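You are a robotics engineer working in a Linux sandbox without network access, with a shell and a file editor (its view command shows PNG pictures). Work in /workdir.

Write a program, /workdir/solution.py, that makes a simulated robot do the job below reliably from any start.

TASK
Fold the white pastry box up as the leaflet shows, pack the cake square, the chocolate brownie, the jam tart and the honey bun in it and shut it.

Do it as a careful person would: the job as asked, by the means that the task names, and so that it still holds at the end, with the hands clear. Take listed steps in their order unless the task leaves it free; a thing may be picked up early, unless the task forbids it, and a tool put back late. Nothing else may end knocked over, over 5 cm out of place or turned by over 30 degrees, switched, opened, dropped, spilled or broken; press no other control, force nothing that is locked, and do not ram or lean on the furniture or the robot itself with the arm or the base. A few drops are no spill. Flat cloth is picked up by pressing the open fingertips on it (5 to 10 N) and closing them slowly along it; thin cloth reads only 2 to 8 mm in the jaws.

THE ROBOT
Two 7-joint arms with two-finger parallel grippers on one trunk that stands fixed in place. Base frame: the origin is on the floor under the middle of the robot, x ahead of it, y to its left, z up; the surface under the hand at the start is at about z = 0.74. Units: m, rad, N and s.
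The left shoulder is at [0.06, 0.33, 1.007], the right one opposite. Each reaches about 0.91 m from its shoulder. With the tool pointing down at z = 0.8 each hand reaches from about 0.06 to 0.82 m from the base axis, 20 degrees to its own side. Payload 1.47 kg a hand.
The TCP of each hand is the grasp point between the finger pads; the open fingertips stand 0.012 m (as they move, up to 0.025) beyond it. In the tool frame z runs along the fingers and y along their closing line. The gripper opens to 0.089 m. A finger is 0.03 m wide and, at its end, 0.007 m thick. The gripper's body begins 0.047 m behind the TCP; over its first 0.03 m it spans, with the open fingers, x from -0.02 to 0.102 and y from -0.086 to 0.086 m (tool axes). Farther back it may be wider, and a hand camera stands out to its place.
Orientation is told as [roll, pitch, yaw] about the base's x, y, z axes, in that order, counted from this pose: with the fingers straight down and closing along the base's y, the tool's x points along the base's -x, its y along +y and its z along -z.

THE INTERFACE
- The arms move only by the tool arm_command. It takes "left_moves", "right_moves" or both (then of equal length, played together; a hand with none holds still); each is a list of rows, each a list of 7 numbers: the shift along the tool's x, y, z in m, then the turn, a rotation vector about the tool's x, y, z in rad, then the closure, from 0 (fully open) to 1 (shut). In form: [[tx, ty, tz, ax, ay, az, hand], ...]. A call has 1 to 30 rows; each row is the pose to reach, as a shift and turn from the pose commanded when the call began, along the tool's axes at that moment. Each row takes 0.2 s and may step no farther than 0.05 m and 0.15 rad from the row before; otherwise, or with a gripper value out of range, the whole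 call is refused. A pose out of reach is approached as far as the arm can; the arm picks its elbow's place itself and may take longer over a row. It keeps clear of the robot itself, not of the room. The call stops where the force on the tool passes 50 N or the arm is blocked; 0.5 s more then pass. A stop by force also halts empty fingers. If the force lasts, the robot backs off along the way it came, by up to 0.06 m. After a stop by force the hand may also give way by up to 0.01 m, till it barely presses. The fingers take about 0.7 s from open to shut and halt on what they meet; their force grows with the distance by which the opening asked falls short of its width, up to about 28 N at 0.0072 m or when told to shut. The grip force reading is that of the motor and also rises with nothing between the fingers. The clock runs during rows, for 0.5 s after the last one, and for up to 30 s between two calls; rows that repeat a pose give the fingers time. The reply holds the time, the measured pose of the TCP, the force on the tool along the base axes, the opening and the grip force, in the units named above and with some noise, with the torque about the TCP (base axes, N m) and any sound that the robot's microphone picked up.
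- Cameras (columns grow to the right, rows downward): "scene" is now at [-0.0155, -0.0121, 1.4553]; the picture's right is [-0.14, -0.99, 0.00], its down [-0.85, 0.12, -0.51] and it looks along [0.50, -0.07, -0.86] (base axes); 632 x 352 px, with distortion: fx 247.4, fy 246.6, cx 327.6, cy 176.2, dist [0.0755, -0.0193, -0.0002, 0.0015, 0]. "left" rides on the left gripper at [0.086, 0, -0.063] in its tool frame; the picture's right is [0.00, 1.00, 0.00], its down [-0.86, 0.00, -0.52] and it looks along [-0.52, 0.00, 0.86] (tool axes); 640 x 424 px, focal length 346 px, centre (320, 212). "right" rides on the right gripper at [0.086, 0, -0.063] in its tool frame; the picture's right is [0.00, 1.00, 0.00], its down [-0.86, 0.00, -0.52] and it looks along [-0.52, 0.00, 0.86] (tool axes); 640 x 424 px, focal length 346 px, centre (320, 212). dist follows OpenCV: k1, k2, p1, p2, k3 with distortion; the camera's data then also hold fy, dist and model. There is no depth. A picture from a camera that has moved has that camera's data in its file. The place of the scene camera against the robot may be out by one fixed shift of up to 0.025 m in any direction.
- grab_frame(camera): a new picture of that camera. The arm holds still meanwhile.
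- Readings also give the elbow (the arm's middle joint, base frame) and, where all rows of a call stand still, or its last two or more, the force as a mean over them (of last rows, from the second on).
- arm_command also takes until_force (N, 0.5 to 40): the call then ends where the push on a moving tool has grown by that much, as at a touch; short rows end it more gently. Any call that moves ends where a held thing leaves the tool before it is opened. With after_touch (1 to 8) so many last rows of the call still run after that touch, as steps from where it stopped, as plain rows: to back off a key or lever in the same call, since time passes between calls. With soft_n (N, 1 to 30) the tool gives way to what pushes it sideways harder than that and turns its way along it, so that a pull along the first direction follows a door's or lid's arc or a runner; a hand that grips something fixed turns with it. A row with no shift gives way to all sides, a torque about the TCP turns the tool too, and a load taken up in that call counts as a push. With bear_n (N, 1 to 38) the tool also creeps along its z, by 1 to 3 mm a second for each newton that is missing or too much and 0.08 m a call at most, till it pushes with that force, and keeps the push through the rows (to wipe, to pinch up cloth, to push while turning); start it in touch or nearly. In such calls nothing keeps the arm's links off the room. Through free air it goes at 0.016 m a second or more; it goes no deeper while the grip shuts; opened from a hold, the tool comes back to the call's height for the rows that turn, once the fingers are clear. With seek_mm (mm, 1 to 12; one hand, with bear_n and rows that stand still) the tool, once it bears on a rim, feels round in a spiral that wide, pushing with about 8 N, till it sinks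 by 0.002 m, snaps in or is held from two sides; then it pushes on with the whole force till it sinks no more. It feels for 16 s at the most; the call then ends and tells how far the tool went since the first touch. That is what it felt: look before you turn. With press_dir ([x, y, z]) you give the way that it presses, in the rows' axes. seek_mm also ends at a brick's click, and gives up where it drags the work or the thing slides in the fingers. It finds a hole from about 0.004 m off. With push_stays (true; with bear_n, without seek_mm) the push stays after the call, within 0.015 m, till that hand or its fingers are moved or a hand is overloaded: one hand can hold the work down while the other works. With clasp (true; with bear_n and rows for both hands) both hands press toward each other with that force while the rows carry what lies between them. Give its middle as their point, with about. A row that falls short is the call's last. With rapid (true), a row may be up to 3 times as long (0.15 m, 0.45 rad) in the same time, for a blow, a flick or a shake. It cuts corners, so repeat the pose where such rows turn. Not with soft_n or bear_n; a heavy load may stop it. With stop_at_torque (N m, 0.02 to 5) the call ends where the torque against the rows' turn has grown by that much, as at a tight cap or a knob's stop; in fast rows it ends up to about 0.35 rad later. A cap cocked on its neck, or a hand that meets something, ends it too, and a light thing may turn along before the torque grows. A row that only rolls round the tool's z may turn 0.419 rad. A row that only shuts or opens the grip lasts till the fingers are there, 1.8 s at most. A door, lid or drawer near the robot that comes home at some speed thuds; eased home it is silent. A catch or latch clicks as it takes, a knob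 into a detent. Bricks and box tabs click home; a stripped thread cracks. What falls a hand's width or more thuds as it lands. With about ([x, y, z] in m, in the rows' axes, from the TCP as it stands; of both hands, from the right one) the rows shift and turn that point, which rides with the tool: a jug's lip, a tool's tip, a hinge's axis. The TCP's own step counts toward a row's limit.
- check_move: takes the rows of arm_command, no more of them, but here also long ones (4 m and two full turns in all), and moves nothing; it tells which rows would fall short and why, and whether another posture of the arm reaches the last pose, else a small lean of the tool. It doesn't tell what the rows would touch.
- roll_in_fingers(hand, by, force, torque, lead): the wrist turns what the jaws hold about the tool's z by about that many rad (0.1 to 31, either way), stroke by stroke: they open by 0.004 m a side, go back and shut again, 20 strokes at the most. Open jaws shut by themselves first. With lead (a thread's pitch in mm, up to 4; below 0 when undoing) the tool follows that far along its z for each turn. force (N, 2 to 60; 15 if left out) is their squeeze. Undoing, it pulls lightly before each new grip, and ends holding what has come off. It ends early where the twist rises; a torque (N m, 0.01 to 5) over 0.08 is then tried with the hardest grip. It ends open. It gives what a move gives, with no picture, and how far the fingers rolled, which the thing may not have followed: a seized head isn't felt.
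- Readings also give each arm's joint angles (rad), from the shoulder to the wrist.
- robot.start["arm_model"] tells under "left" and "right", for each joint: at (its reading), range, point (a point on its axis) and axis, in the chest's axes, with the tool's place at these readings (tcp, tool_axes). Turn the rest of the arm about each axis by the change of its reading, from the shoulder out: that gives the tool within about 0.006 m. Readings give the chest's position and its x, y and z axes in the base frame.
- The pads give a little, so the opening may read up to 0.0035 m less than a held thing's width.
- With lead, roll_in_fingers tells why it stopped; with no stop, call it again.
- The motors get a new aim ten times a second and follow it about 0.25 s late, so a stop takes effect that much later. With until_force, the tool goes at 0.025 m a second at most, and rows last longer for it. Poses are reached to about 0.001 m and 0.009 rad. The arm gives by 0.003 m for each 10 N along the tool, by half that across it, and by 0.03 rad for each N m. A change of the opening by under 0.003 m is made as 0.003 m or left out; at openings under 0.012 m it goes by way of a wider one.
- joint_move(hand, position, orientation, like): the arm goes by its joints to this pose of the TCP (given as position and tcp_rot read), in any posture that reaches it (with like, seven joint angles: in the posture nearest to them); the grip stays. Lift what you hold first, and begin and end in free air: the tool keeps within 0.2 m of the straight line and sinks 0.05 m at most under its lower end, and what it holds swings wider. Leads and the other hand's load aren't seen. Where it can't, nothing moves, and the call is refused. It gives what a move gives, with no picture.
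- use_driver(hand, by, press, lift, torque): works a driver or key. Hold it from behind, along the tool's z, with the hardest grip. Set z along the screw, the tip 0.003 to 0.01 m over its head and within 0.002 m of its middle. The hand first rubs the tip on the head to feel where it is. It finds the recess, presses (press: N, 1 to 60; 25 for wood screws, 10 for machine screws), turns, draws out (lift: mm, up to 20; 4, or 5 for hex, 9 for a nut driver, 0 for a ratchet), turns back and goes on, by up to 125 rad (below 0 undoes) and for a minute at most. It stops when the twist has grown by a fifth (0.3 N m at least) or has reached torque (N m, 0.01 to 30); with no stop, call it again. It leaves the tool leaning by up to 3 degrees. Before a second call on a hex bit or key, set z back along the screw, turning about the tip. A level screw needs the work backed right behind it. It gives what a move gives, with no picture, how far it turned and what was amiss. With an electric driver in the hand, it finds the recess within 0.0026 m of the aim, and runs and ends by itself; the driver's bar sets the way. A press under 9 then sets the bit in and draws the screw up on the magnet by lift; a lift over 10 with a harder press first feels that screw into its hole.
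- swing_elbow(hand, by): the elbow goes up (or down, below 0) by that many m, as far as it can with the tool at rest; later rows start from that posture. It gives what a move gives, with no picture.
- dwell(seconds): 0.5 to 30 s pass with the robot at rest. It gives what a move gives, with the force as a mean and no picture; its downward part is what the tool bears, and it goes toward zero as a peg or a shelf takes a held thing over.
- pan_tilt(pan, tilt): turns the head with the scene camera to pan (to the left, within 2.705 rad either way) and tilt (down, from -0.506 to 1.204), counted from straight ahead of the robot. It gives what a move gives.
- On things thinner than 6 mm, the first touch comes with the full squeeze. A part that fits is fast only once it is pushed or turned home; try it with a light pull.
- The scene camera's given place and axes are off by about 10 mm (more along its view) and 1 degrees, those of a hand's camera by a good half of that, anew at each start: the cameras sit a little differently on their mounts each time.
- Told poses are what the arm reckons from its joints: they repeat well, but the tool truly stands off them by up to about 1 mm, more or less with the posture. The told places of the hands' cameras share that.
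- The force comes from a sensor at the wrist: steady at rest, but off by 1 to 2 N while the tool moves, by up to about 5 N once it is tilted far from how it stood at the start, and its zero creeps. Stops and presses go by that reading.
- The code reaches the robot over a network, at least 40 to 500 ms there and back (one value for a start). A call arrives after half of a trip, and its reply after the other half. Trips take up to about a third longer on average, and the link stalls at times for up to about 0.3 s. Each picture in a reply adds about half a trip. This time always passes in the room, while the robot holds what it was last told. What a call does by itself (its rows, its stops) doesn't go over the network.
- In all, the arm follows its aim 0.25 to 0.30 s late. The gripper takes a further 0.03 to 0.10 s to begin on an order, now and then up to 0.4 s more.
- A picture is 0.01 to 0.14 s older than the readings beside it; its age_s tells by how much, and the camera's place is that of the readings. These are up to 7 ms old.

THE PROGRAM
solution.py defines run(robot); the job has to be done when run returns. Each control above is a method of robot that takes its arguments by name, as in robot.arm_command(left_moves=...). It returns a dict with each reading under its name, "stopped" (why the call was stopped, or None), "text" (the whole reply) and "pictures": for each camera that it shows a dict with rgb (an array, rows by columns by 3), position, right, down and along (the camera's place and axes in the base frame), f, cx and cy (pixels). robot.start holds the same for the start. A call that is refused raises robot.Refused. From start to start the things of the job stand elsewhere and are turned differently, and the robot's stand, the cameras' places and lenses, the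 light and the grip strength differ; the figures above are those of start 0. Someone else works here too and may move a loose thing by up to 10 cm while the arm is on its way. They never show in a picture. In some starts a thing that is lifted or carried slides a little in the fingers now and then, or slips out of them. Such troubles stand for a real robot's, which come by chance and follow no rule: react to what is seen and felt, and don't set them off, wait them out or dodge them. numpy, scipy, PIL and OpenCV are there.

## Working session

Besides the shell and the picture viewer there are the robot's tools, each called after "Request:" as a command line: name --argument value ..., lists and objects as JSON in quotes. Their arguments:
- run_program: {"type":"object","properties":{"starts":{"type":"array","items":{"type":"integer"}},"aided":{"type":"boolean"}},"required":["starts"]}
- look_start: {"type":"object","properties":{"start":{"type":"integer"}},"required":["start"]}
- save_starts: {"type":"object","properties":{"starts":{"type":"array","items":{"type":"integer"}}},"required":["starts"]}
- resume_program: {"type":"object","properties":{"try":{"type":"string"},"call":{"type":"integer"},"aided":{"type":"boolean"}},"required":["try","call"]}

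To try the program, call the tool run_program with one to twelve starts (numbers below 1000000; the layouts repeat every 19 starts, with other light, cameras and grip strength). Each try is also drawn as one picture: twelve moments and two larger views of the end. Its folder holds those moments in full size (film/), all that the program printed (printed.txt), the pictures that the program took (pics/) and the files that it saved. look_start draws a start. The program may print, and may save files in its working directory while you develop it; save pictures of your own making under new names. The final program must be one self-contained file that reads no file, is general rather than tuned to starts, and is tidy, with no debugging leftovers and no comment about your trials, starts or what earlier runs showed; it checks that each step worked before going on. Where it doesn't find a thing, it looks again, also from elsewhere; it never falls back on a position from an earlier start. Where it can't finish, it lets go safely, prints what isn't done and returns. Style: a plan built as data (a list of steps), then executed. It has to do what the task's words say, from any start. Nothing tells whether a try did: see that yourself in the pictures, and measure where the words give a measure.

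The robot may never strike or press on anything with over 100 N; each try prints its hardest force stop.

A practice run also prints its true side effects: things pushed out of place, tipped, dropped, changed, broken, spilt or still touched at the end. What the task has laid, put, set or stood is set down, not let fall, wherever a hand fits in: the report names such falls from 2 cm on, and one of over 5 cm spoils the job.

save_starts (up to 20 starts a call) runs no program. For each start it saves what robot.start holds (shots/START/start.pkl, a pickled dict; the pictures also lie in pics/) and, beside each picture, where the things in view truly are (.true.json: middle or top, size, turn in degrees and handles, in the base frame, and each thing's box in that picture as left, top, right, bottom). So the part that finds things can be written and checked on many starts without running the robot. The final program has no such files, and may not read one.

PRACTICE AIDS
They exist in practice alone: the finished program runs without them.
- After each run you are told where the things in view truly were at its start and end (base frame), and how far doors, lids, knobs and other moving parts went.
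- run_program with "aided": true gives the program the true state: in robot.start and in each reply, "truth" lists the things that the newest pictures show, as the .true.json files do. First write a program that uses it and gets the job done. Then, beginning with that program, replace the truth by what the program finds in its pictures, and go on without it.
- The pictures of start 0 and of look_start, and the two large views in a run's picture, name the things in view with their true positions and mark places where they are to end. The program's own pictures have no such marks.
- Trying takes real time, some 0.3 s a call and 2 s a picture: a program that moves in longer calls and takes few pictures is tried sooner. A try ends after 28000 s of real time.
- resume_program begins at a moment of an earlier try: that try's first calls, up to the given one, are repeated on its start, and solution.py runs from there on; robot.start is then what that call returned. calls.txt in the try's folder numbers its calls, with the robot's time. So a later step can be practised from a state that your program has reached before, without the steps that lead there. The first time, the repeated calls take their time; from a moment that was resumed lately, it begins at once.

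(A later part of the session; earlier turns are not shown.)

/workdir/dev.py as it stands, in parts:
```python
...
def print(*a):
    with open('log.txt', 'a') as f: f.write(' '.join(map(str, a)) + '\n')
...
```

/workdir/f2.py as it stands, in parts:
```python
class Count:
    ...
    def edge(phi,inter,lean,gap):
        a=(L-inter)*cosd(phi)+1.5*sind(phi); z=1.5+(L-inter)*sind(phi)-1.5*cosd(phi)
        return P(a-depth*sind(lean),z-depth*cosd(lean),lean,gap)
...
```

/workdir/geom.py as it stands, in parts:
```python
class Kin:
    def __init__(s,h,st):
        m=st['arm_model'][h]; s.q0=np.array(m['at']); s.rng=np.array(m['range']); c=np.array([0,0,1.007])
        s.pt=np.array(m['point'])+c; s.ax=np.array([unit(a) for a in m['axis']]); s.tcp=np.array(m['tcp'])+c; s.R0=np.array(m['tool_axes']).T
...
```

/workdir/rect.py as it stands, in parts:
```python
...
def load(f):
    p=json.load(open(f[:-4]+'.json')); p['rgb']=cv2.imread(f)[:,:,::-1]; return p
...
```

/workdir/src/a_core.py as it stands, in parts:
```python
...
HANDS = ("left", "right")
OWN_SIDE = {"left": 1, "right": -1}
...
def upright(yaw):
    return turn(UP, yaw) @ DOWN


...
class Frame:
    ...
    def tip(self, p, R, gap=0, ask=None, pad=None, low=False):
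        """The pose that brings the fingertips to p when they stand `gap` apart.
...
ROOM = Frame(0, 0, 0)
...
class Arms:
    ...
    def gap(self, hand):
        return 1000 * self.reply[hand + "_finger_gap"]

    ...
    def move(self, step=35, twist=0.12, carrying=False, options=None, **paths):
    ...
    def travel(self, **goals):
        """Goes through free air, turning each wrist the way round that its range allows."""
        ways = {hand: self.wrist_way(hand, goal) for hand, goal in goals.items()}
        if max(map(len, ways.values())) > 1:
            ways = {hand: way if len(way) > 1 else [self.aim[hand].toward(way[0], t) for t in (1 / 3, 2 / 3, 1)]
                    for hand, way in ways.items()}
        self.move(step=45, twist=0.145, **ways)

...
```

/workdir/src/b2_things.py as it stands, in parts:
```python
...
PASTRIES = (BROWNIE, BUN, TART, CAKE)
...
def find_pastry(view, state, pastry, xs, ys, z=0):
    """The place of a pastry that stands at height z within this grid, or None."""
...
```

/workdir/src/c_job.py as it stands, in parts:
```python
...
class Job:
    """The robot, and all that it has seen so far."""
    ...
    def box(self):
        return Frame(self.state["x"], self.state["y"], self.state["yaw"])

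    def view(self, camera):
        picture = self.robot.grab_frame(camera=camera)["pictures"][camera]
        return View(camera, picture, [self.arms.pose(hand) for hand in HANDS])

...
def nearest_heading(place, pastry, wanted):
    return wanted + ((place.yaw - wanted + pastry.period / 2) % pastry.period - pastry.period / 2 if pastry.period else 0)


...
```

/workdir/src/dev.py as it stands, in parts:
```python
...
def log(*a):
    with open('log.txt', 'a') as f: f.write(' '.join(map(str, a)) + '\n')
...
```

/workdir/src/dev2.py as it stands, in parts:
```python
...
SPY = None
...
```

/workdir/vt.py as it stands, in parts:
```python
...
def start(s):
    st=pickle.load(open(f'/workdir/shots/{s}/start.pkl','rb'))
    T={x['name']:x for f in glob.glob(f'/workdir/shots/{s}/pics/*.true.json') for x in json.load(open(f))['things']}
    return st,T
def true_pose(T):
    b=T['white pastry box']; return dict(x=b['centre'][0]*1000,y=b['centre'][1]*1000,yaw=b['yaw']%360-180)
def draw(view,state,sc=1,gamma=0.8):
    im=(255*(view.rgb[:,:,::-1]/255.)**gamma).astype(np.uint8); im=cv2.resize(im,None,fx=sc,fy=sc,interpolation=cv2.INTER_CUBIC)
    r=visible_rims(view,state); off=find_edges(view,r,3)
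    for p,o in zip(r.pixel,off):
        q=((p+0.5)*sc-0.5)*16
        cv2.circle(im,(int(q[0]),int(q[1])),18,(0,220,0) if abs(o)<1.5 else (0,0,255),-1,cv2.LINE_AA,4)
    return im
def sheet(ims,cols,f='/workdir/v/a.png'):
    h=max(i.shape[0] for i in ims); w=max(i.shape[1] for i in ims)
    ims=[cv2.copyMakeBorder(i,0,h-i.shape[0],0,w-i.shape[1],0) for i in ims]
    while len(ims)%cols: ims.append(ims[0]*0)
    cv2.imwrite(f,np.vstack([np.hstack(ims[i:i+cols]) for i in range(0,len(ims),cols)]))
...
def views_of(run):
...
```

```bash
cd /workdir && grep '^   [0-9]\|^==' runs/053_start17/log.txt | sed -n 8,175p | cut -c1-170 | grep -v look_down
```

```text
== 2 slide the blank to the table's edge after call 13 t=20.6
   14 drag_to_edge:15 L[10,66,100]F[0,0,1]g0/20 R[9,-220,100]F[0,0,0]g0/18  d[-1,-1]+0 
   15 drag_to_edge:16 L[-62,51,100]F[0,0,0]g0/19 R[-84,-233,100]F[0,0,0]g0/18  d[-60,-14]-4 
   19 drag_to_edge:15 L[10,65,100]F[0,0,0]g0/19 R[10,-221,100]F[0,0,0]g0/19  d[0,-1]+0 
   20 drag_to_edge:16 L[3,68,101]F[0,1,0]g0/19 R[7,-218,100]F[0,0,0]g0/19  d[-2,0]+0 
   24 drag_to_edge:15 L[10,65,100]F[0,0,0]g0/19 R[9,-220,99]F[0,0,0]g0/19  d[-1,-1]+0 
   25 drag_to_edge:16 L[6,66,101]F[0,0,0]g0/18 R[8,-219,100]F[0,0,0]g0/19  d[-1,-1]+0 
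== 3 raise the near side after call 28 t=47.9
   29 raise_near_s:13 L[-96,30,99]F[0,0,0]g79/0  d[0,-1]+0 
   30 raise_near_s:14 R[107,-12,105]F[1,0,0]g0/17  d[0,-1]+0 
   31 raise_near_s:14 R[107,-11,12]F[1,0,0]g0/17  d[0,-1]+0 
   32 raise_near_s:14 R[107,-12,9]F[-4,-3,18]g0/17  d[0,-1]+0 
   33 raise_near_s:15 L[3,29,172]F[-4,0,1]g25/2 fs=54 ns=10 bw=24 tilt=59 d[45,0]-1 
   34 raise_near_s:18 L[-2,30,169]F[-4,1,1]g3/21 ns=6 d[47,0]-1 
   35 raise_near_s:21 L[-75,30,25]F[0,0,1]g3/21 R[91,-177,138]F[1,0,0]g0/17 ns=99 nbe=-5 bw=6 tilt=1 d[3,0]+0 
   36 raise_near_s:24 L[-63,30,18]F[0,1,1]g3/21 fs=27 ns=137 nfe=-3 bw=3 d[3,0]+0 
   37 raise_near_s:25 L[-98,30,100]F[0,0,0]g40/0 ns=76 nfe=-1 nbe=-2 d[1,0]+0 
== 4 raise the far side after call 40 t=76.5
   41 sweep_side:20 R[110,-45,99]F[1,0,0]g50/0  d[-1,-1]+0 
   42 sweep_side:21 L[-30,65,106]F[0,0,0]g0/18  d[-1,-1]+0 
   43 sweep_side:21 L[-30,65,12]F[0,0,0]g0/18  d[-1,-1]+0 
   44 sweep_side:21 L[-30,64,8]F[-5,6,21]g0/18  d[-1,-2]+0 
   45 sweep_side:22 R[33,-32,33]F[2,0,9]g29/1 fs=141 ffe=-13 fbe=-13 d[-3,-4]-2 
   46 sweep_side:25 R[76,-32,118]F[0,-1,0]g34/0 fs=77 ffe=-1 fbe=-1 d[-3,-4]-2 
   47 sweep_side:26 L[-30,65,99]F[0,0,0]g0/18  d[-3,-3]-2 
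== 5 fold the near back ear in after call 50 t=97.5
   51 fold_near_ba:1 R[45,-221,106]F[0,-1,0]g0/18  d[-1,-2]-0 
   52 fold_near_ba:1 R[45,-221,12]F[0,-1,0]g0/18  d[-1,-2]-0 
   53 fold_near_ba:1 R[45,-221,9]F[-5,0,20]g0/18 lid=0 tilt=4 d[-1,-2]-0 
   54 fold_ear:18 L[-124,-150,86]F[0,0,0]g0/18  d[-1,-2]-0 
   55 fold_ear:19 L[-53,-151,25]F[0,0,0]g0/18 nbe=56 bw=1 tilt=1 d[2,0]-0 
   56 fold_ear:21 L[-80,-74,26]F[3,-4,0]g8/24 ns=87 nbe=172 d[2,0]-0 
   57 fold_ear:23 L[-86,-129,86]F[0,0,0]g58/0 ns=73 nbe=93 d[2,0]-0 
   58 fold_near_ba:3 R[44,-221,103]F[0,-1,0]g0/18 bw=2 d[2,0]-0 
== 6 fold the far back ear in after call 61 t=119.9
   62 fold_far_bac:1 L[0,41,107]F[0,0,0]g0/18  d[-1,0]+0 
   63 fold_far_bac:1 L[-1,41,12]F[0,0,0]g0/17  d[-1,0]+0 
   64 fold_far_bac:1 L[0,40,10]F[-4,7,21]g0/19  d[0,-1]-1 
   65 fold_ear:18 R[123,-128,86]F[0,-1,0]g0/20  d[0,-1]-1 
   66 fold_ear:19 R[52,-139,25]F[0,-1,0]g0/20 fbe=55 d[0,-1]-1 
   67 fold_ear:21 R[81,-61,25]F[-2,-2,0]g8/24 fs=89 fbe=172 d[1,-2]+0 
   68 fold_ear:23 R[85,-117,86]F[0,-1,0]g58/0 fs=75 fbe=91 d[1,-2]+0 
   69 fold_far_bac:3 L[1,41,100]F[0,0,1]g0/17  d[1,-1]+0 
== 7 fold the far front ear in after call 72 t=139.9
   73 fold_front_e:1 L[100,171,110]F[0,0,0]g0/20  d[0,-1]+0 
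   74 fold_front_e:2 R[1,-55,101]F[0,0,0]g0/20  d[0,-1]+0 
   75 fold_front_e:2 R[0,-55,6]F[0,0,0]g0/20  d[0,-1]+0 
   76 fold_front_e:2 R[1,-55,3]F[-6,-3,19]g0/18  d[0,-1]+0 
   77 fold_ear:18 L[122,127,85]F[0,0,0]g0/19  d[0,-1]+0 
   78 fold_ear:19 L[51,138,25]F[0,0,0]g0/19 fs=77 ffe=52 d[1,0]+0 
   79 fold_ear:21 L[81,61,25]F[-1,0,0]g8/12 fs=89 ffe=172 d[1,0]+0 
   80 fold_ear:23 L[84,117,86]F[0,0,0]g58/0 fs=76 ffe=91 d[1,0]+0 
   81 fold_front_e:4 R[-1,-55,96]F[0,0,0]g0/20  d[1,0]+0 
== 8 fold the near front ear in after call 84 t=168.6
   85 fold_front_e:1 L[-101,170,111]F[0,0,0]g0/18  d[-1,0]+0 
   86 fold_front_e:2 R[1,-55,100]F[0,0,0]g0/20  d[-1,0]+0 
   87 fold_front_e:2 R[1,-54,6]F[0,0,0]g0/20  d[-1,0]+0 
   88 fold_front_e:2 R[1,-54,3]F[-6,-4,19]g0/17  d[0,0]+0 
   89 fold_ear:18 L[-123,127,86]F[0,0,0]g0/18  d[0,0]+0 
   90 fold_ear:19 L[-53,139,26]F[0,0,0]g0/18 ns=76 nfe=54 d[1,0]+0 
   91 fold_ear:21 L[-80,62,26]F[3,3,0]g8/24 ns=88 nfe=172 d[1,0]+0 
   92 fold_ear:23 L[-86,117,86]F[0,0,0]g58/0 ns=73 nfe=91 d[1,1]+0 
   93 fold_front_e:4 R[0,-55,96]F[0,0,0]g0/19  d[1,1]+0 
== 9 crease the front wall after call 96 t=197.5
   97 stand_by:1 L[30,261,170]F[0,0,0]g0/20  d[0,0]-0 
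   98 pitch_tray:3 R[83,50,89]F[1,-1,0]g40/0  d[0,0]-0 
   99 pitch_tray:4 R[83,51,24]F[1,0,2]g3/22 fs=88 d[0,1]-0 
   100 pitch_tray:7 R[83,75,44]F[0,0,2]g3/21 fw=42 tilt=42 d[0,22]-0 
   101 pitch_tray:8 R[83,51,92]F[1,-1,0]g40/0 fs=77 fw=18 tilt=0 d[0,2]-0 
== 10 raise the front wall after call 104 t=215.6
   105 raise_front_:12 L[-1,164,115]F[0,0,0]g50/0  d[0,0]+0 
   106 raise_front_:13 R[0,-40,101]F[0,0,0]g0/19  d[0,0]+0 
   107 raise_front_:13 R[-1,-40,7]F[0,0,0]g0/20  d[0,0]+0 
   108 raise_front_:13 R[0,-39,3]F[-6,-3,21]g0/18  d[0,0]+0 
   109 raise_front_:15 L[-1,94,50]F[1,3,0]g3/21 fw=81 d[1,0]+0 
   110 raise_front_:18 L[-1,83,50]F[1,4,0]g3/21 ffe=107 nfe=103 fw=94 d[1,0]+0 
   111 raise_front_:19 R[-1,-40,75]F[0,0,0]g0/19 ffe=91 nfe=91 fw=89 wt=6 d[1,-5]+0 
   112 raise_front_:20 R[60,-230,150]F[0,0,0]g0/20  d[1,-6]+0 
   113 raise_front_:21 L[0,127,35]F[-3,4,12]g3/21 fw=42 wt=90 iw=8 d[1,5]+0 
   114 raise_front_:22 L[0,103,128]F[0,0,0]g40/0 fw=47 wt=46 iw=1 d[2,-1]+0 
== 11 roll the inner wall over the ears after call 117 t=252.3
   118 roll_inner_w:16 L[-1,122,129]F[0,0,0]g74/0  d[0,0]+0 
   119 roll_inner_w:17 L[-1,102,49]F[0,0,1]g74/0  d[0,0]+0 
   120 brace_sides:11 R[-1,-82,105]F[0,0,0]g88/0  d[0,0]+0 
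   121 brace_sides:12 R[2,-82,41]F[1,0,6]g57/1 fs=92 ns=91 d[0,0]+0 
   122 brace_sides:13 R[3,-82,38]F[0,0,10]g59/2  d[0,0]+0 
   123 roll_inner_w:19 L[-1,67,77]F[0,3,0]g74/1 fw=88 d[-1,-2]+0 
   124 roll_inner_w:20 L[1,67,30]F[-1,-2,3]g36/1 fw=90 wt=98 iw=29 d[-1,-4]+0 stopped in row 14 (left hand): the held thing left the tool; the commanded pose is now the m
   125 roll_inner_w:20 L[1,69,26]F[-1,-1,5]g36/0 iw=36 d[-1,-4]+0 
   126 roll_inner_w:30 L[1,75,19]F[-1,0,6]g21/24 fw=89 wt=96 iw=64 d[-1,-2]-1 
   127 roll_inner_w:30 L[1,76,20]F[0,-1,7]g15/24 wt=74 iw=96 d[-2,-3]-1 
   128 roll_inner_w:30 L[1,77,20]F[-1,0,7]g16/24 ffe=92 nfe=92 fw=91 wt=71 iw=100 d[-2,-3]-1 
   129 roll_inner_w:30 L[1,78,20]F[-1,-4,8]g12/24 ffe=90 nfe=90 fbe=89 nbe=91 wt=68 iw=108 d[-2,-2]+0 
   130 roll_inner_w:30 L[0,81,19]F[-3,2,11]g10/24 wt=77 iw=104 d[-2,-1]+0 
   131 roll_inner_w:30 L[0,78,14]F[0,1,0]g26/0 iw=101 d[-2,-1]+0 
   132 roll_inner_w:30 L[0,83,10]F[-2,-2,1]g10/24 fbe=86 nbe=88 d[-2,1]-1 
   133 roll_inner_w:30 L[1,83,13]F[-3,5,7]g12/24  d[-1,0]-1 heard: click, click
   134 roll_inner_w:30 L[1,83,13]F[-3,6,7]g12/23  d[-2,0]-1 
   135 roll_inner_w:31 L[0,83,59]F[0,0,0]g0/18  d[-2,0]-1 
   136 roll_inner_w:33 L[0,82,52]F[-7,10,25]g0/18 wt=90 iw=89 d[-2,0]-1 
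   137 roll_inner_w:34 L[1,83,119]F[0,0,1]g0/18  d[-2,0]-1 
   138 roll_inner_w:35 R[0,-82,119]F[1,0,0]g57/0  d[-5,0]-1 
== 12 raise the back wall after call 141 t=306.1
   142 crease_back_:4 L[-40,329,201]F[0,0,0]g0/17  d[0,0]+0 
   143 pitch_tray:3 R[82,5,89]F[0,1,0]g40/0  d[0,0]+0 
   144 pitch_tray:4 R[83,5,24]F[0,1,0]g3/21  d[1,-1]+0 
   145 pitch_tray:7 R[83,-118,95]F[0,1,8]g3/21 fbe=97 bw=91 lid=5 tilt=96 d[1,-95]+0 
   146 pitch_tray:8 R[82,6,93]F[0,1,0]g40/0 fbe=90 nbe=91 bw=29 tilt=0 d[0,-1]+0 
== 13 fold the lid's wings and flap after call 149 t=334.5
   150 crease_lid:22 L[0,83,89]F[0,0,0]g39/0 R[61,-200,330]F[0,0,0]g0/20  d[-1,-1]+0 
   151 crease_lid:23 L[-1,84,16]F[0,0,1]g10/24  d[-1,1]-1 
   152 crease_lid:26 L[-1,94,17]F[0,0,0]g10/24 tilt=34 d[0,16]+0 
   153 crease_lid:27 L[0,93,15]F[-1,2,12]g10/24  d[0,16]+0 
   154 crease_lid:29 R[112,-134,367]F[0,0,0]g80/0  d[0,16]+0 
   155 crease_lid:30 R[104,-104,266]F[1,-1,1]g3/21  d[0,16]+0 
   156 crease_lid:33 R[63,-82,273]F[1,-1,1]g3/21 fw=122 d[1,15]+0 
   157 crease_lid:34 R[97,-96,378]F[1,0,0]g30/0 fw=63 d[0,15]+0 
   158 crease_lid:29 R[-111,-134,366]F[0,-1,0]g80/0  d[0,15]-1 
   159 crease_lid:30 R[-103,-104,265]F[1,-1,0]g3/21  d[0,15]-1 
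   160 crease_lid:33 R[-62,-81,272]F[-2,0,1]g3/21 nw=122 d[2,15]+0 
   161 crease_lid:34 R[-96,-96,378]F[0,0,0]g30/0 nw=63 d[1,15]+0 
   162 crease_lid:36 R[1,-135,366]F[0,-1,0]g87/0  d[1,16]-1 
   163 crease_lid:37 R[0,-119,318]F[1,-1,0]g3/21  d[1,16]-1 
   164 crease_lid:40 L[2,83,16]F[-1,3,10]g10/24 R[1,-293,71]F[0,-2,1]g3/21 lid=-0 flap=69 tilt=0 d[2,0]+0 
   165 crease_lid:42 R[1,-280,65]F[0,-1,1]g3/22 flap=125 d[1,0]+0 
   166 crease_lid:43 R[1,-269,188]F[1,0,0]g40/0 flap=65 d[2,0]+0 
   167 crease_lid:45 L[-2,84,104]F[0,0,0]g30/0  d[2,0]+0 
== 14 square the wings after call 170 t=405.2
   171 square_wings:13 L[-1,-138,106]F[0,0,0]g0/19 R[111,-280,191]F[1,-1,0]g0/20 bw=26 d[0,-1]-0 
   172 square_wings:14 L[0,-159,5]F[-2,4,9]g0/20 bw=21 tilt=21 d[0,-8]-0 
   173 square_wings:15 L[0,-159,4]F[-5,9,20]g0/19  d[0,-8]-0 
   174 square_wings:18 R[128,-240,103]F[1,-1,0]g0/20  d[0,-9]-0 
   175 square_wings:19 R[50,-242,13]F[1,0,8]g0/18 fw=172 d[1,-9]-0 
   176 square_wings:22 R[105,-241,108]F[1,-1,0]g0/19 fw=92 d[1,-9]-0 
   177 square_wings:18 R[-127,-241,102]F[1,-1,0]g0/20  d[1,-9]-0 
   178 square_wings:19 R[-46,-242,13]F[-3,0,11]g0/18 nw=172 d[1,-10]-0 
   179 square_wings:22 R[-103,-241,108]F[1,-1,0]g0/19 nw=92 d[1,-10]-0 
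   180 square_wings:24 R[0,-279,220]F[1,-1,0]g0/20  d[1,-10]-0 
   181 square_wings:25 L[0,-138,108]F[0,0,1]g0/19 bw=23 tilt=0 d[1,-2]-0 
== 15 pack the chocolate brownie after call 184 t=439.5
   185 pack:3 R[-13,-211,298]F[1,0,0]g89/0  d[0,-1]-0 
   186 pack:10 L[9,406,91]F[0,0,0]g74/0  d[0,-1]-0 
   188 pack:22 L[6,406,8]F[0,0,0]g54/0  d[0,-1]-0 
   189 pack:23 L[6,406,8]F[0,0,0]g45/2  d[0,-1]-0 
   190 pack:28 L[-45,-25,13]F[0,0,0]g45/1  d[0,-1]-0 
   191 pack:29 L[-45,-25,101]F[0,0,0]g54/0  d[0,-1]-0 
== 16 pack the honey bun after call 191 t=455.6
   192 pack:3 R[-14,-212,298]F[1,0,0]g89/0  d[0,-1]-0 
   193 pack:10 L[-45,292,90]F[0,0,0]g75/0  d[0,-1]-0 
   195 pack:22 L[-45,290,9]F[0,0,0]g57/0  d[0,-1]-0 
   196 pack:23 L[-45,290,8]F[0,0,0]g47/2  d[0,-1]-0 
   197 pack:28 L[-30,142,69]F[0,0,0]g47/2  d[0,-1]-0 stopped in row 7 (left hand): the held thing left the tool; the commanded pose is now the measured one
== end 197 fs=90 ns=91 ffe=90 nfe=90 fbe=90 nbe=91 fw=89 wt=89 iw=90 bw=23 fw=92 nw=92 flap=64 x=414 y=-150 yaw=0
```

```bash
cd /workdir && ls runs/053_start17/ runs/053_start17/pics | tail -40; tail -5 runs/053_start17/calls.txt | cut -c1-400
```

```text
091_left.json
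091_left.png
092_right.json
092_right.png
106_left.json
106_left.png
107_right.json
107_right.png
120_left.json
120_left.png
121_right.json
121_right.png
130_left.json
130_left.png
131_right.json
131_right.png
146_left.json
146_left.png
147_right.json
147_right.png
173_left.json
173_left.png
174_right.json
174_right.png
183_left.json
183_left.png
184_right.json
184_right.png
207_left.json
207_left.png
208_right.json
208_right.png
222_left.json
222_left.png
223_right.json
223_right.png
227_left.json
227_left.png
234_left.json
234_left.png
193 459.1 s arm_command
194 459.3 s grab_frame
195 461.3 s arm_command
196 462.6 s arm_command
197 464.8 s arm_command
```

View /workdir/runs/053_start17/film.png

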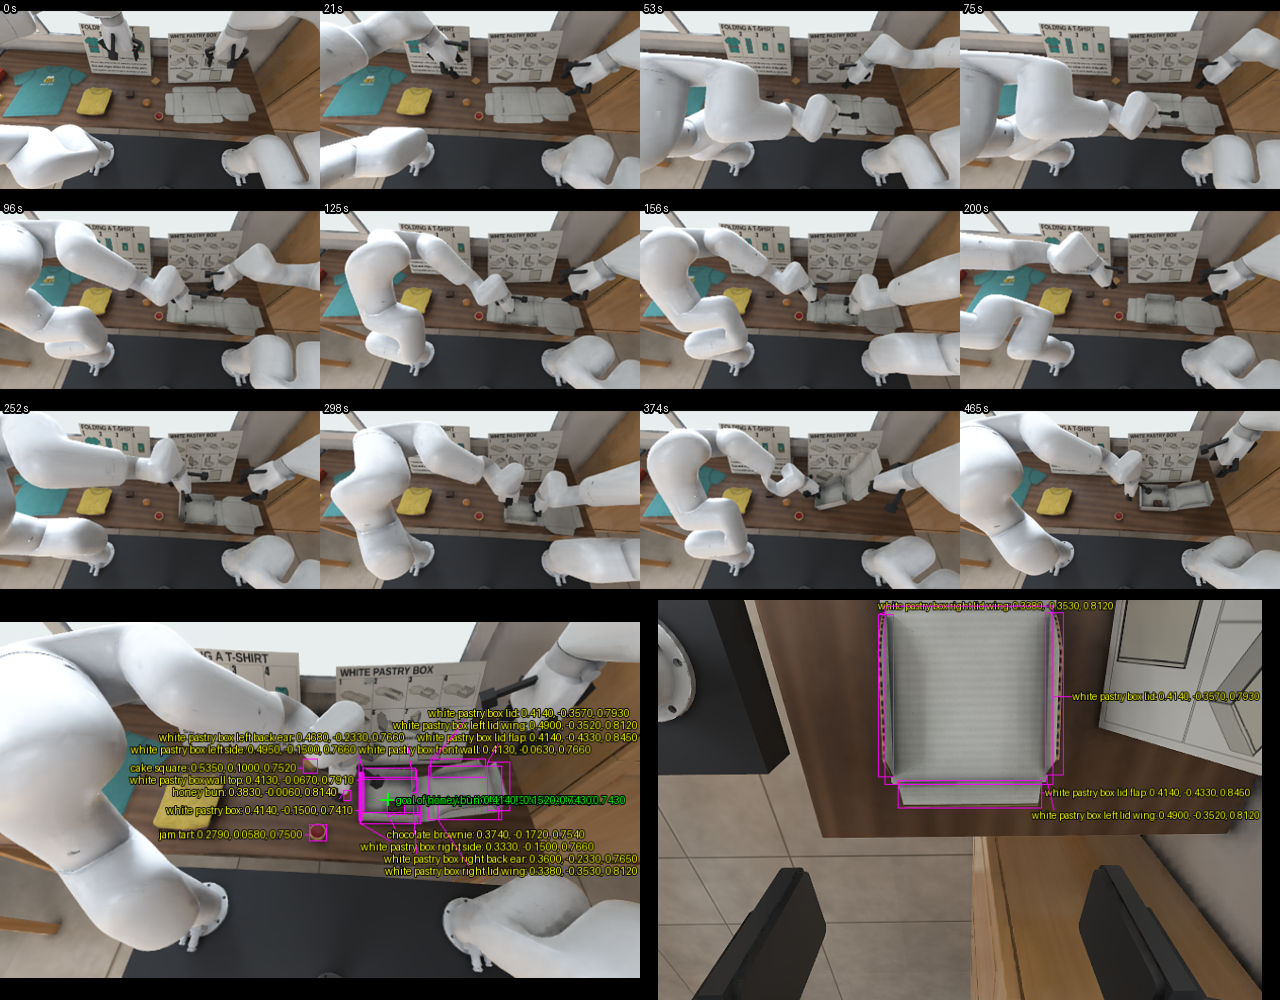

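```bash
cd /workdir && cat > t7.py <<'E'
from vt import *
for s in range(19):
    st,T=start(s); p=true_pose(T); l=T.get('box leaflet')
    o=' '.join(f"{n.split()[-1][:4]}({T[n]['centre'][0]*1000:.0f},{T[n]['centre'][1]*1000:.0f})" for n in sorted([q.name for q in PASTRIES if q.name in T],key=lambda n:T[n]['centre'][1]))
    print(s,f"box({p['x']:.0f},{p['y']:.0f},{p['yaw']:.0f})",'leaf',l and (round(l['centre'][0]*1000-96),round(l['centre'][1]*1000),round(l['yaw']+90)),o,'L',np.round(st['left_position'],2),'R',np.round(st['right_position'],2))
E
python3 t7.py; STEPS='range(0,3)' OMP_NUM_THREADS=1 python3 sim.py | cut -c1-200
```

```text
0 box(388,-248,-8) leaf None squa(487,-26) bun(318,13) brow(445,156) tart(338,175) L [0.5 0.1 1. ] R [ 0.4 -0.2  1. ]
1 box(439,-166,-16) leaf None bun(319,35) tart(544,113) brow(438,163) squa(362,241) L [0.4 0.2 1.1] R [ 0.5 -0.1  1. ]
2 box(454,-206,-9) leaf (600, -241, -5) squa(641,42) bun(342,79) brow(492,86) tart(361,242) L [0.5 0.2 1. ] R [ 0.5 -0.3  1. ]
3 box(426,-116,-14) leaf None tart(348,153) bun(578,166) squa(445,227) brow(330,243) L [0.4 0.2 1. ] R [ 0.4 -0.1  1.1]
4 box(393,-148,-12) leaf (564, -187, -1) bun(257,83) squa(411,146) tart(329,177) brow(524,178) L [0.4 0.2 1. ] R [ 0.5 -0.1  1. ]
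5 box(375,-214,-1) leaf (560, -287, -4) brow(517,70) bun(266,71) squa(360,121) tart(524,187) L [0.4 0.1 1. ] R [ 0.4 -0.2  1. ]
6 box(318,-4,-5) leaf (503, -194, -8) squa(493,188) tart(471,282) brow(542,287) bun(364,293) L [0.4 0.5 1. ] R [ 0.5 -0.   1. ]
7 box(520,-183,-11) leaf (653, -304, -5) bun(348,-48) tart(594,82) brow(372,99) squa(488,128) L [0.4 0.2 1. ] R [ 0.6 -0.2  1. ]
8 box(368,-248,-3) leaf None brow(486,1) squa(525,100) bun(401,108) tart(541,197) L [0.5 0.1 1. ] R [ 0.4 -0.2  1. ]
9 box(443,-153,-26) leaf (604, -208, -3) tart(313,32) squa(426,114) brow(449,207) bun(332,239) L [0.4 0.2 1. ] R [ 0.4 -0.2  1. ]
10 box(362,-235,-18) leaf (560, -318, -1) bun(244,23) brow(521,30) squa(329,38) tart(416,196) L [0.4 0.1 1. ] R [ 0.6 -0.3  1. ]
11 box(396,-165,16) leaf (595, -99, 2) brow(420,122) squa(323,124) bun(523,231) tart(402,259) L [0.6 0.3 1. ] R [ 0.4 -0.1  1.1]
12 box(462,-34,-17) leaf (622, -89, -2) brow(415,213) squa(329,224) bun(562,239) tart(379,335) L [0.4 0.3 1. ] R [ 0.5 -0.1  1. ]
13 box(417,-251,2) leaf (573, -305, -2) brow(464,18) bun(336,24) squa(499,161) tart(304,170) L [0.4 0.1 1.1] R [ 0.4 -0.3  1.1]
14 box(403,-147,-15) leaf None brow(491,95) squa(357,108) bun(312,216) tart(515,294) L [0.5 0.3 1. ] R [ 0.4 -0.1  1.1]
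15 box(503,-200,-9) leaf (666, -315, 0) brow(362,29) bun(487,113) squa(406,163) tart(579,178) L [0.4 0.2 1. ] R [ 0.6 -0.2  1. ]
16 box(382,-308,1) leaf (540, -354, 3) tart(401,-49) squa(516,-19) brow(312,67) bun(344,178) L [0.4 0.1 1.1] R [ 0.4 -0.3  1. ]
17 box(383,-165,4) leaf (551, -187, 5) tart(279,58) squa(535,100) bun(369,143) brow(423,258) L [0.4 0.2 1.1] R [ 0.4 -0.2  1. ]
18 box(480,-140,-3) leaf None squa(537,125) brow(423,221) tart(594,251) bun(501,304) L [0.5 0.3 1. ] R [ 0.4 -0.1  1.1]
## 0 edge 226 box 388,-248 work y -248 leaf 0.549 calls,rows [8, 88]
   
## 1 edge 255 box 439,-166 work y -201 leaf 0.579 calls,rows [8, 88]
   
## 2 edge 255 box 454,-206 work y -206 leaf 0.600 calls,rows [8, 88]
   
## 3 edge 255 box 426,-116 work y -116 leaf 0.579 calls,rows [8, 88]
   
## 4 edge 205 box 393,-148 work y -153 leaf 0.564 calls,rows [8, 88]
   
## 5 edge 205 box 375,-214 work y -214 leaf 0.560 calls,rows [8, 88]
   
## 6 edge 205 box 318,-4 work y -60 leaf 0.503 calls,rows [8, 89]
   0.survey:5 ikl=-994@20/30 ; 0.survey:5 ikl=-1108@3/3 ; 0.survey:5 ikl=-927@1/11 ; 0.survey:5 ikl=-1050@12/12 ; 1.list_pastr:4 ikl=-1005@1/6 ; 2.drag_to_ed:15 ikl=-1658@7/7 ; 2.drag_to_ed:16 ikl=-26
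## 7 edge 305 box 520,-183 work y -283 leaf 0.653 calls,rows [8, 92]
   
## 8 edge 205 box 368,-248 work y -248 leaf 0.528 calls,rows [8, 88]
   
## 9 edge 255 box 443,-153 work y -203 leaf 0.604 calls,rows [8, 90]
   
## 10 edge 225 box 362,-235 work y -235 leaf 0.560 calls,rows [8, 88]
   
## 11 edge 256 box 396,-165 work y -165 leaf 0.595 calls,rows [8, 88]
   
## 12 edge 305 box 462,-34 work y -60 leaf 0.622 calls,rows [8, 88]
   
## 13 edge 255 box 417,-251 work y -251 leaf 0.573 calls,rows [8, 88]
   
## 14 edge 255 box 403,-147 work y -147 leaf 0.579 calls,rows [8, 88]
   
## 15 edge 305 box 503,-200 work y -205 leaf 0.665 calls,rows [8, 88]
   
## 16 edge 205 box 382,-308 work y -290 leaf 0.540 calls,rows [8, 88]
   
## 17 edge 205 box 383,-165 work y -180 leaf 0.551 calls,rows [8, 88]
   
## 18 edge 305 box 480,-140 work y -140 leaf 0.628 calls,rows [8, 88]
   
```

```bash
cd /workdir && cat > t7.py <<'E'
from vt import *
for s in range(19):
    st,T=start(s)
    if s==0:
        for h in HANDS: print(np.round(st['arm_model'][h]['range'],2).tolist())
    o=''
    for h in HANDS:
        p=np.array(st[h+'_position']); az=np.degrees(np.arctan2(p[1]-0.33*OWN_SIDE[h],p[0]-0.06))
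        o+=f" {h[0]} {np.round(p,2).tolist()} az {az:.0f} yaw {np.degrees(st[h+'_tcp_rot'][2]):.0f} {np.round(st[h+'_joint angles'],1).tolist()}"
    print(s,o.replace(', ',','))
E
python3 t7.py
```

```text
[[-3.05, 3.05], [-2.02, 2.06], [-3.05, 3.05], [-0.05, 3.16], [-3.05, 3.05], [-1.66, 3.11], [-3.05, 3.05]]
[[-3.05, 3.05], [-2.02, 2.06], [-3.05, 3.05], [-0.05, 3.16], [-3.05, 3.05], [-1.66, 3.11], [-3.05, 3.05]]
0  l [0.49,0.11,1.01] az -27 yaw 0 [0.3,0.0,0.2,1.9,-0.0,1.2,-2.7] r [0.4,-0.23,1.04] az 17 yaw -0 [1.3,-0.7,-0.8,2.2,-0.5,1.4,-2.4]
1  l [0.41,0.22,1.07] az -18 yaw 0 [1.4,-0.6,-0.8,2.1,-0.4,1.5,-2.4] r [0.45,-0.1,0.98] az 31 yaw 0 [0.5,-0.1,0.1,2.1,0.0,1.1,-2.6]
2  l [0.49,0.21,1.0] az -16 yaw 0 [1.7,-0.4,-1.3,2.0,-0.4,1.3,-2.5] r [0.47,-0.26,1.0] az 9 yaw 0 [1.7,-0.8,-1.2,2.1,-0.7,1.5,-2.4]
3  l [0.4,0.23,1.04] az -16 yaw 0 [0.6,-0.4,-0.3,2.2,-0.1,1.3,-2.7] r [0.37,-0.12,1.07] az 34 yaw 0 [0.8,-0.3,-0.2,2.1,-0.1,1.4,-2.5]
4  l [0.41,0.21,1.03] az -19 yaw 0 [0.7,-0.4,-0.3,2.2,-0.1,1.3,-2.7] r [0.45,-0.12,0.98] az 29 yaw 0 [0.6,-0.1,-0.1,2.1,-0.0,1.1,-2.6]
5  l [0.44,0.15,1.0] az -26 yaw 0 [0.7,-0.2,-0.2,2.1,-0.0,1.2,-2.7] r [0.42,-0.2,1.02] az 19 yaw 0 [1.4,-0.6,-0.8,2.2,-0.4,1.4,-2.4]
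6  l [0.44,0.47,1.01] az 20 yaw 0 [-1.3,-0.4,0.8,2.2,0.3,1.3,2.5] r [0.46,-0.04,1.01] az 36 yaw 0 [0.4,0.1,0.2,1.8,-0.0,1.2,-2.5]
7  l [0.44,0.16,1.01] az -25 yaw 0 [0.7,-0.2,-0.2,2.1,-0.1,1.2,-2.7] r [0.61,-0.23,0.99] az 10 yaw 0 [-0.5,0.4,0.9,1.6,-0.3,1.3,-2.8]
8  l [0.52,0.13,0.97] az -23 yaw 0 [0.2,0.1,0.2,1.9,-0.0,1.1,-2.7] r [0.42,-0.19,1.01] az 21 yaw 0 [1.4,-0.5,-0.9,2.2,-0.4,1.3,-2.4]
9  l [0.41,0.22,1.04] az -17 yaw 0 [1.2,-0.6,-0.7,2.2,-0.4,1.4,-2.5] r [0.42,-0.19,1.03] az 21 yaw 0 [1.4,-0.5,-0.8,2.2,-0.4,1.4,-2.4]
10  l [0.44,0.14,1.02] az -26 yaw 0 [1.6,-0.4,-1.0,2.1,-0.3,1.3,-2.4] r [0.55,-0.33,0.97] az -0 yaw 0 [-1.3,0.9,1.7,1.9,-0.9,1.5,-2.5]
11  l [0.56,0.32,1.0] az -2 yaw 0 [1.9,-0.8,-1.4,1.8,-0.8,1.5,-2.5] r [0.44,-0.13,1.05] az 28 yaw 0 [1.0,-0.2,-0.4,2.0,-0.1,1.3,-2.6]
12  l [0.42,0.32,1.03] az -1 yaw -0 [0.9,-0.6,-0.7,2.2,-0.4,1.4,-2.8] r [0.46,-0.08,1.01] az 32 yaw 0 [0.5,-0.0,0.1,2.0,0.0,1.2,-2.6]
13  l [0.39,0.07,1.07] az -39 yaw 0 [0.6,-0.2,0.1,2.0,0.0,1.4,-2.5] r [0.38,-0.27,1.07] az 11 yaw 0 [1.3,-0.8,-0.7,2.2,-0.5,1.6,-2.4]
14  l [0.48,0.3,0.98] az -4 yaw 0 [1.3,-0.4,-1.1,2.2,-0.4,1.2,-2.8] r [0.39,-0.07,1.07] az 39 yaw 0 [0.7,-0.2,-0.0,2.0,-0.0,1.4,-2.5]
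15  l [0.43,0.17,1.04] az -24 yaw 0 [0.7,-0.3,-0.2,2.1,-0.1,1.3,-2.7] r [0.55,-0.2,0.98] az 15 yaw 0 [-1.0,0.7,1.6,1.8,-0.7,1.4,-2.4]
16  l [0.39,0.05,1.08] az -40 yaw 0 [0.7,-0.2,-0.0,1.9,-0.0,1.4,-2.4] r [0.44,-0.29,1.0] az 7 yaw 0 [1.2,-0.6,-0.9,2.2,-0.5,1.3,-2.6]
17  l [0.42,0.2,1.07] az -20 yaw 0 [0.7,-0.4,-0.3,2.1,-0.1,1.4,-2.7] r [0.44,-0.22,1.03] az 16 yaw 0 [1.7,-0.8,-1.0,2.1,-0.6,1.5,-2.3]
18  l [0.46,0.27,0.98] az -9 yaw 0 [1.5,-0.6,-1.1,2.2,-0.5,1.3,-2.5] r [0.37,-0.11,1.08] az 34 yaw 0 [0.8,-0.3,-0.2,2.1,-0.1,1.4,-2.5]
```

```bash
cd /workdir && cat > t8.py <<'E'
from vt import *
run=sys.argv[1]; D=views_of(run)
J=[]
with open(glob.glob(f'runs/{run}')[0]+'/jobs.pkl','rb') as f:
    while True:
        try: J.append(pickle.load(f))
        except EOFError: break
ims=[]
for step in sys.argv[2:]:
    V=[d for d in D if d['tag']==step][-2:]
    st=dict([j for j in J if j[1]==int(step)+1][0][2]['state'])
    for d in V: ims.append(draw(d['view'],st))
sheet(ims,2)
E
python3 t8.py '053*' 7 11 14
```

```text
(no output)
```

View /workdir/v/a.png

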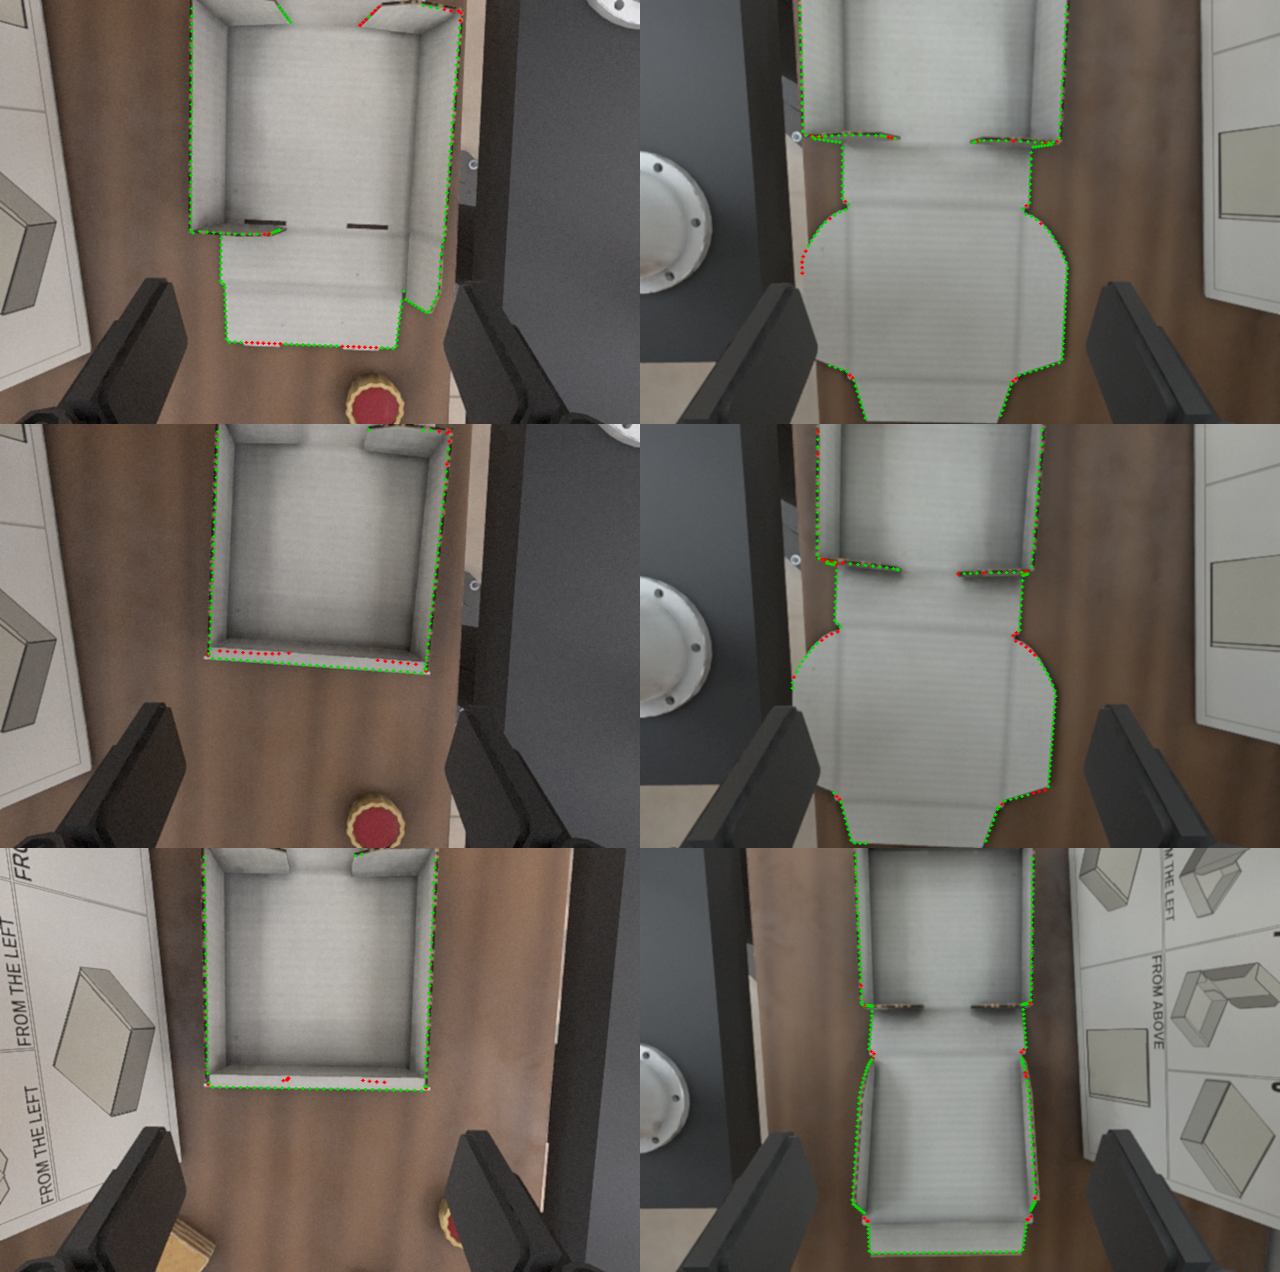

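```bash
cd /workdir && python3 - <<'E'
s=open('mk').read()
s=s.replace("+rd('dev2.py')\n","+rd('dev2.py')+(rd(a['exp']) if 'exp' in a else '')\n")
open('mk','w').write(s)
E
cat > src/x_squeeze.py <<'E'

def run(robot):
    job = Job(robot); arms = job.arms
    for pastry in PASTRIES:
        place = job.places[pastry.name]; w = pastry.width
        def over(z, gap, ask=None):
            return ROOM.tip((place.x, place.y, z), upright(nearest_heading(place, pastry, 70 if pastry.period else 45)), gap, ask)
        SPY.tag = 'hov' + pastry.name
        arms.travel(left=over(90, w + 24))
        span = np.arange(-130, 131, 2); xs = place.x + span
        place = find_pastry(job.view("left"), job.state, pastry, xs[xs > job.edge.x], place.y + span)
        arms.move(left=over(38, w + 24)); SPY.tag = 'low' + pastry.name; job.view('left')
        arms.move(left=[over(8, w + 24), over(8, w + 8), over(8, w + 8)])
        for d in (3, 0, -3, -6, -9, -12):
            arms.move(left=[over(8, w, w + d)] * 3)
            log(pastry.name, d, 'gap', arms.gap('left'), 'F', arms.reply['left_gripper_force'])
            if arms.reply['left_gripper_force'] > 3.5: break
        arms.move(left=[over(40, w, w + d)] * 2); SPY.tag = 'held' + pastry.name; job.view('left')
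        log(pastry.name, 'lifted', arms.gap('left'), 'F', arms.reply['left_gripper_force'])
        arms.move(left=[over(8, w, w + d)] * 2)
        arms.move(left=[over(8, w, w + 10)] * 3 + [over(90, w, w + 10)])
E
./mk dev from=053:15 exp=x_squeeze.py
```

```text
resume 053_start17 call 184
```

Request:
resume_program --try "053_start17" --call 184 --aided true

```text
start 17: the program ran to its end; ended at 527 s after 65 calls; force stops 0; side effects: bake square broken; picture: runs/054_start17/film.png
truly, at the start (base frame, m): white pastry box middle [0.383, -0.165, 0.741], turned -176.0 degrees; cake square middle [0.535, 0.1, 0.752], turned 143.0 degrees; white pastry box inside top [0.383, -0.167, 0.743], turned -176.0 degrees; chocolate brownie middle [0.423, 0.258, 0.751], turned 101.0 degrees; jam tart middle [0.279, 0.058, 0.75], turned 169.0 degrees; honey bun middle [0.369, 0.143, 0.752], turned 29.0 degrees; box leaflet middle [0.647, -0.187, 0.873], turned -85.0 degrees; white pastry box back wall middle [0.39, -0.276, 0.741], turned to -0.0 degrees (shut 90.0, open 0.0); white pastry box left back ear middle [0.496, -0.269, 0.741], turned to 0.0 degrees (shut 90.0, open 0.0); white pastry box left side middle [0.489, -0.158, 0.741], turned to 0.0 degrees (shut 90.0, open 0.0); white pastry box right back ear middle [0.285, -0.282, 0.741], turned to 0.0 degrees (shut 90.0, open 0.0); white pastry box lid middle [0.397, -0.382, 0.741], turned to 0.0 degrees (shut 90.0, open 0.0); white pastry box left lid wing middle [0.493, -0.379, 0.741], turned to 0.0 degrees (shut 90.0, open 0.0); white pastry box right side middle [0.277, -0.172, 0.741], turned to 0.0 degrees (shut 90.0, open 0.0); white pastry box front wall middle [0.376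, -0.054, 0.741], turned to -0.0 degrees (shut 90.0, open 0.0); white pastry box left front ear middle [0.482, -0.046, 0.741], turned to -0.0 degrees (shut 90.0, open 0.0)
truly, at the end (base frame, m): white pastry box middle [0.414, -0.15, 0.741], turned -180.0 degrees; cake square middle [0.535, 0.1, 0.752], turned 143.0 degrees; white pastry box inside top [0.414, -0.152, 0.743], turned -180.0 degrees; chocolate brownie middle [0.422, 0.258, 0.751], turned 100.0 degrees; jam tart middle [0.279, 0.058, 0.75], turned 169.0 degrees; honey bun middle [0.369, 0.143, 0.752], turned 29.0 degrees; white pastry box wall top middle [0.413, -0.067, 0.791], turned to 89.0 degrees (shut 90.0, open 0.0); white pastry box front wall middle [0.413, -0.063, 0.766], turned to 89.4 degrees (shut 90.0, open 0.0); white pastry box inner wall middle [0.413, -0.071, 0.766], turned to 90.1 degrees (shut 90.0, open 0.0); white pastry box lid flap middle [0.414, -0.433, 0.845], turned to 64.4 degrees (shut 90.0, open 0.0); white pastry box left lid wing middle [0.49, -0.352, 0.812], turned to 91.9 degrees (shut 90.0, open 0.0); white pastry box right lid wing middle [0.338, -0.353, 0.812], turned to 92.2 degrees (shut 90.0, open 0.0); white pastry box lid middle [0.414, -0.357, 0.793], turned to -0.3 degrees (shut 90.0, open 0.0); white pastry box left side middle [0.495, -0.15, 0.766], turned to 90.1 degrees (shut 90.0, open 0.0); white pastry box left back ear middle [0.468, -0.233, 0.766], turned to 90.1 degrees (shut 90.0, open 0.0); white pastry box right back ear middle [0.36, -0.233, 0.765], turned to 91.2 degrees (shut 90.0, open 0.0)
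truly, parts that move: white pastry box back wall turns from 90 (shut) to 0 (open) degrees: -0 at the start, -0 to 90.8 on the way, 23.4 at the end; white pastry box left back ear turns from 90 (shut) to 0 (open) degrees: 0 at the start, -13.4 to 172 on the way, 90.1 at the end; white pastry box left side turns from 90 (shut) to 0 (open) degrees: 0 at the start, 0 to 141 on the way, 90.1 at the end; white pastry box right back ear turns from 90 (shut) to 0 (open) degrees: 0 at the start, -5 to 172 on the way, 91.2 at the end; white pastry box lid turns from 90 (shut) to 0 (open) degrees: 0 at the start, -2.6 to 5.2 on the way, -0.3 at the end; white pastry box left lid wing turns from 90 (shut) to 0 (open) degrees: 0 at the start, 0 to 172 on the way, 91.9 at the end; white pastry box right side turns from 90 (shut) to 0 (open) degrees: 0 at the start, 0 to 136.6 on the way, 91.2 at the end; white pastry box front wall turns from 90 (shut) to 0 (open) degrees: -0 at the start, -0 to 93.8 on the way, 89.4 at the end
```

```bash
cd /workdir && grep -v '^   [0-9]' runs/054_start17/log.txt | cut -c1-100; grep stopped runs/054_start17/log.txt | cut -c1-200; cat > t9.py <<'E'
from vt import *
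D=views_of(sys.argv[1]); sheet([cv2.resize(d['view'].rgb[:,:,::-1],None,fx=0.6,fy=0.6,interpolation=cv2.INTER_AREA) for d in D],3)
E
python3 t9.py '054*'
```

```text
chocolate brownie 3 gap 50.5 F 0.0
chocolate brownie 0 gap 47.9 F 0.3
chocolate brownie -3 gap 44.900000000000006 F 2.1
chocolate brownie -6 gap 42.2 F 3.7
chocolate brownie lifted 42.2 F 3.6
honey bun 3 gap 54.1 F 0.1
honey bun 0 gap 50.8 F 0.0
honey bun -3 gap 47.5 F 2.4
honey bun -6 gap 45.900000000000006 F 2.2
honey bun -9 gap 42.9 F 3.4
honey bun -12 gap 41.300000000000004 F 5.3
honey bun lifted 40.9 F 5.1
jam tart 3 gap 53.1 F 0.1
jam tart 0 gap 50.5 F 0.1
jam tart -3 gap 47.199999999999996 F 0.7
jam tart -6 gap 44.900000000000006 F 2.5
jam tart -9 gap 43.2 F 3.7
jam tart lifted 43.2 F 2.9
cake square 3 gap 47.5 F 0.1
cake square 0 gap 44.900000000000006 F 1.1
cake square -3 gap 41.6 F 1.9
cake square -6 gap 39.6 F 1.5
cake square -9 gap 36.3 F 3.8
cake square lifted 36.3 F 3.1
   206 run:13 L[-45,291,8]F[0,0,1]g48/6  d[0,-1]-0 stopped in row 3 (left hand): the held thing left the tool; the commanded pose is now the measured one
   208 run:13 L[-44,291,7]F[0,0,0]g45/6  d[0,-1]-0 stopped in row 3 (left hand): the held thing left the tool; the commanded pose is now the measured one
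   222 run:13 L[-135,205,8]F[0,0,1]g48/2  d[0,-1]-0 stopped in row 3 (left hand): the held thing left the tool; the commanded pose is now the measured one
   224 run:13 L[-135,205,7]F[0,1,1]g46/6  d[0,-1]-0 stopped in row 3 (left hand): the held thing left the tool; the commanded pose is now the measured one
   225 run:13 L[-135,205,8]F[0,1,1]g46/7  d[0,-1]-0 stopped in row 1 (left hand): the held thing left the tool; the commanded pose is now the measured one
   226 run:13 L[-135,206,7]F[0,0,2]g46/8  d[0,-1]-0 stopped in row 1 (left hand): the held thing left the tool; the commanded pose is now the measured one
   227 run:13 L[-135,205,8]F[1,1,1]g46/5  d[0,-1]-0 stopped in row 1 (left hand): the held thing left the tool; the commanded pose is now the measured one
   242 run:13 L[122,248,7]F[0,0,0]g40/4  d[0,-1]-0 stopped in row 3 (left hand): the held thing left the tool; the commanded pose is now the measured one
   244 run:13 L[122,248,7]F[0,0,0]g38/7  d[0,-1]-0 stopped in row 3 (left hand): the held thing left the tool; the commanded pose is now the measured one
```

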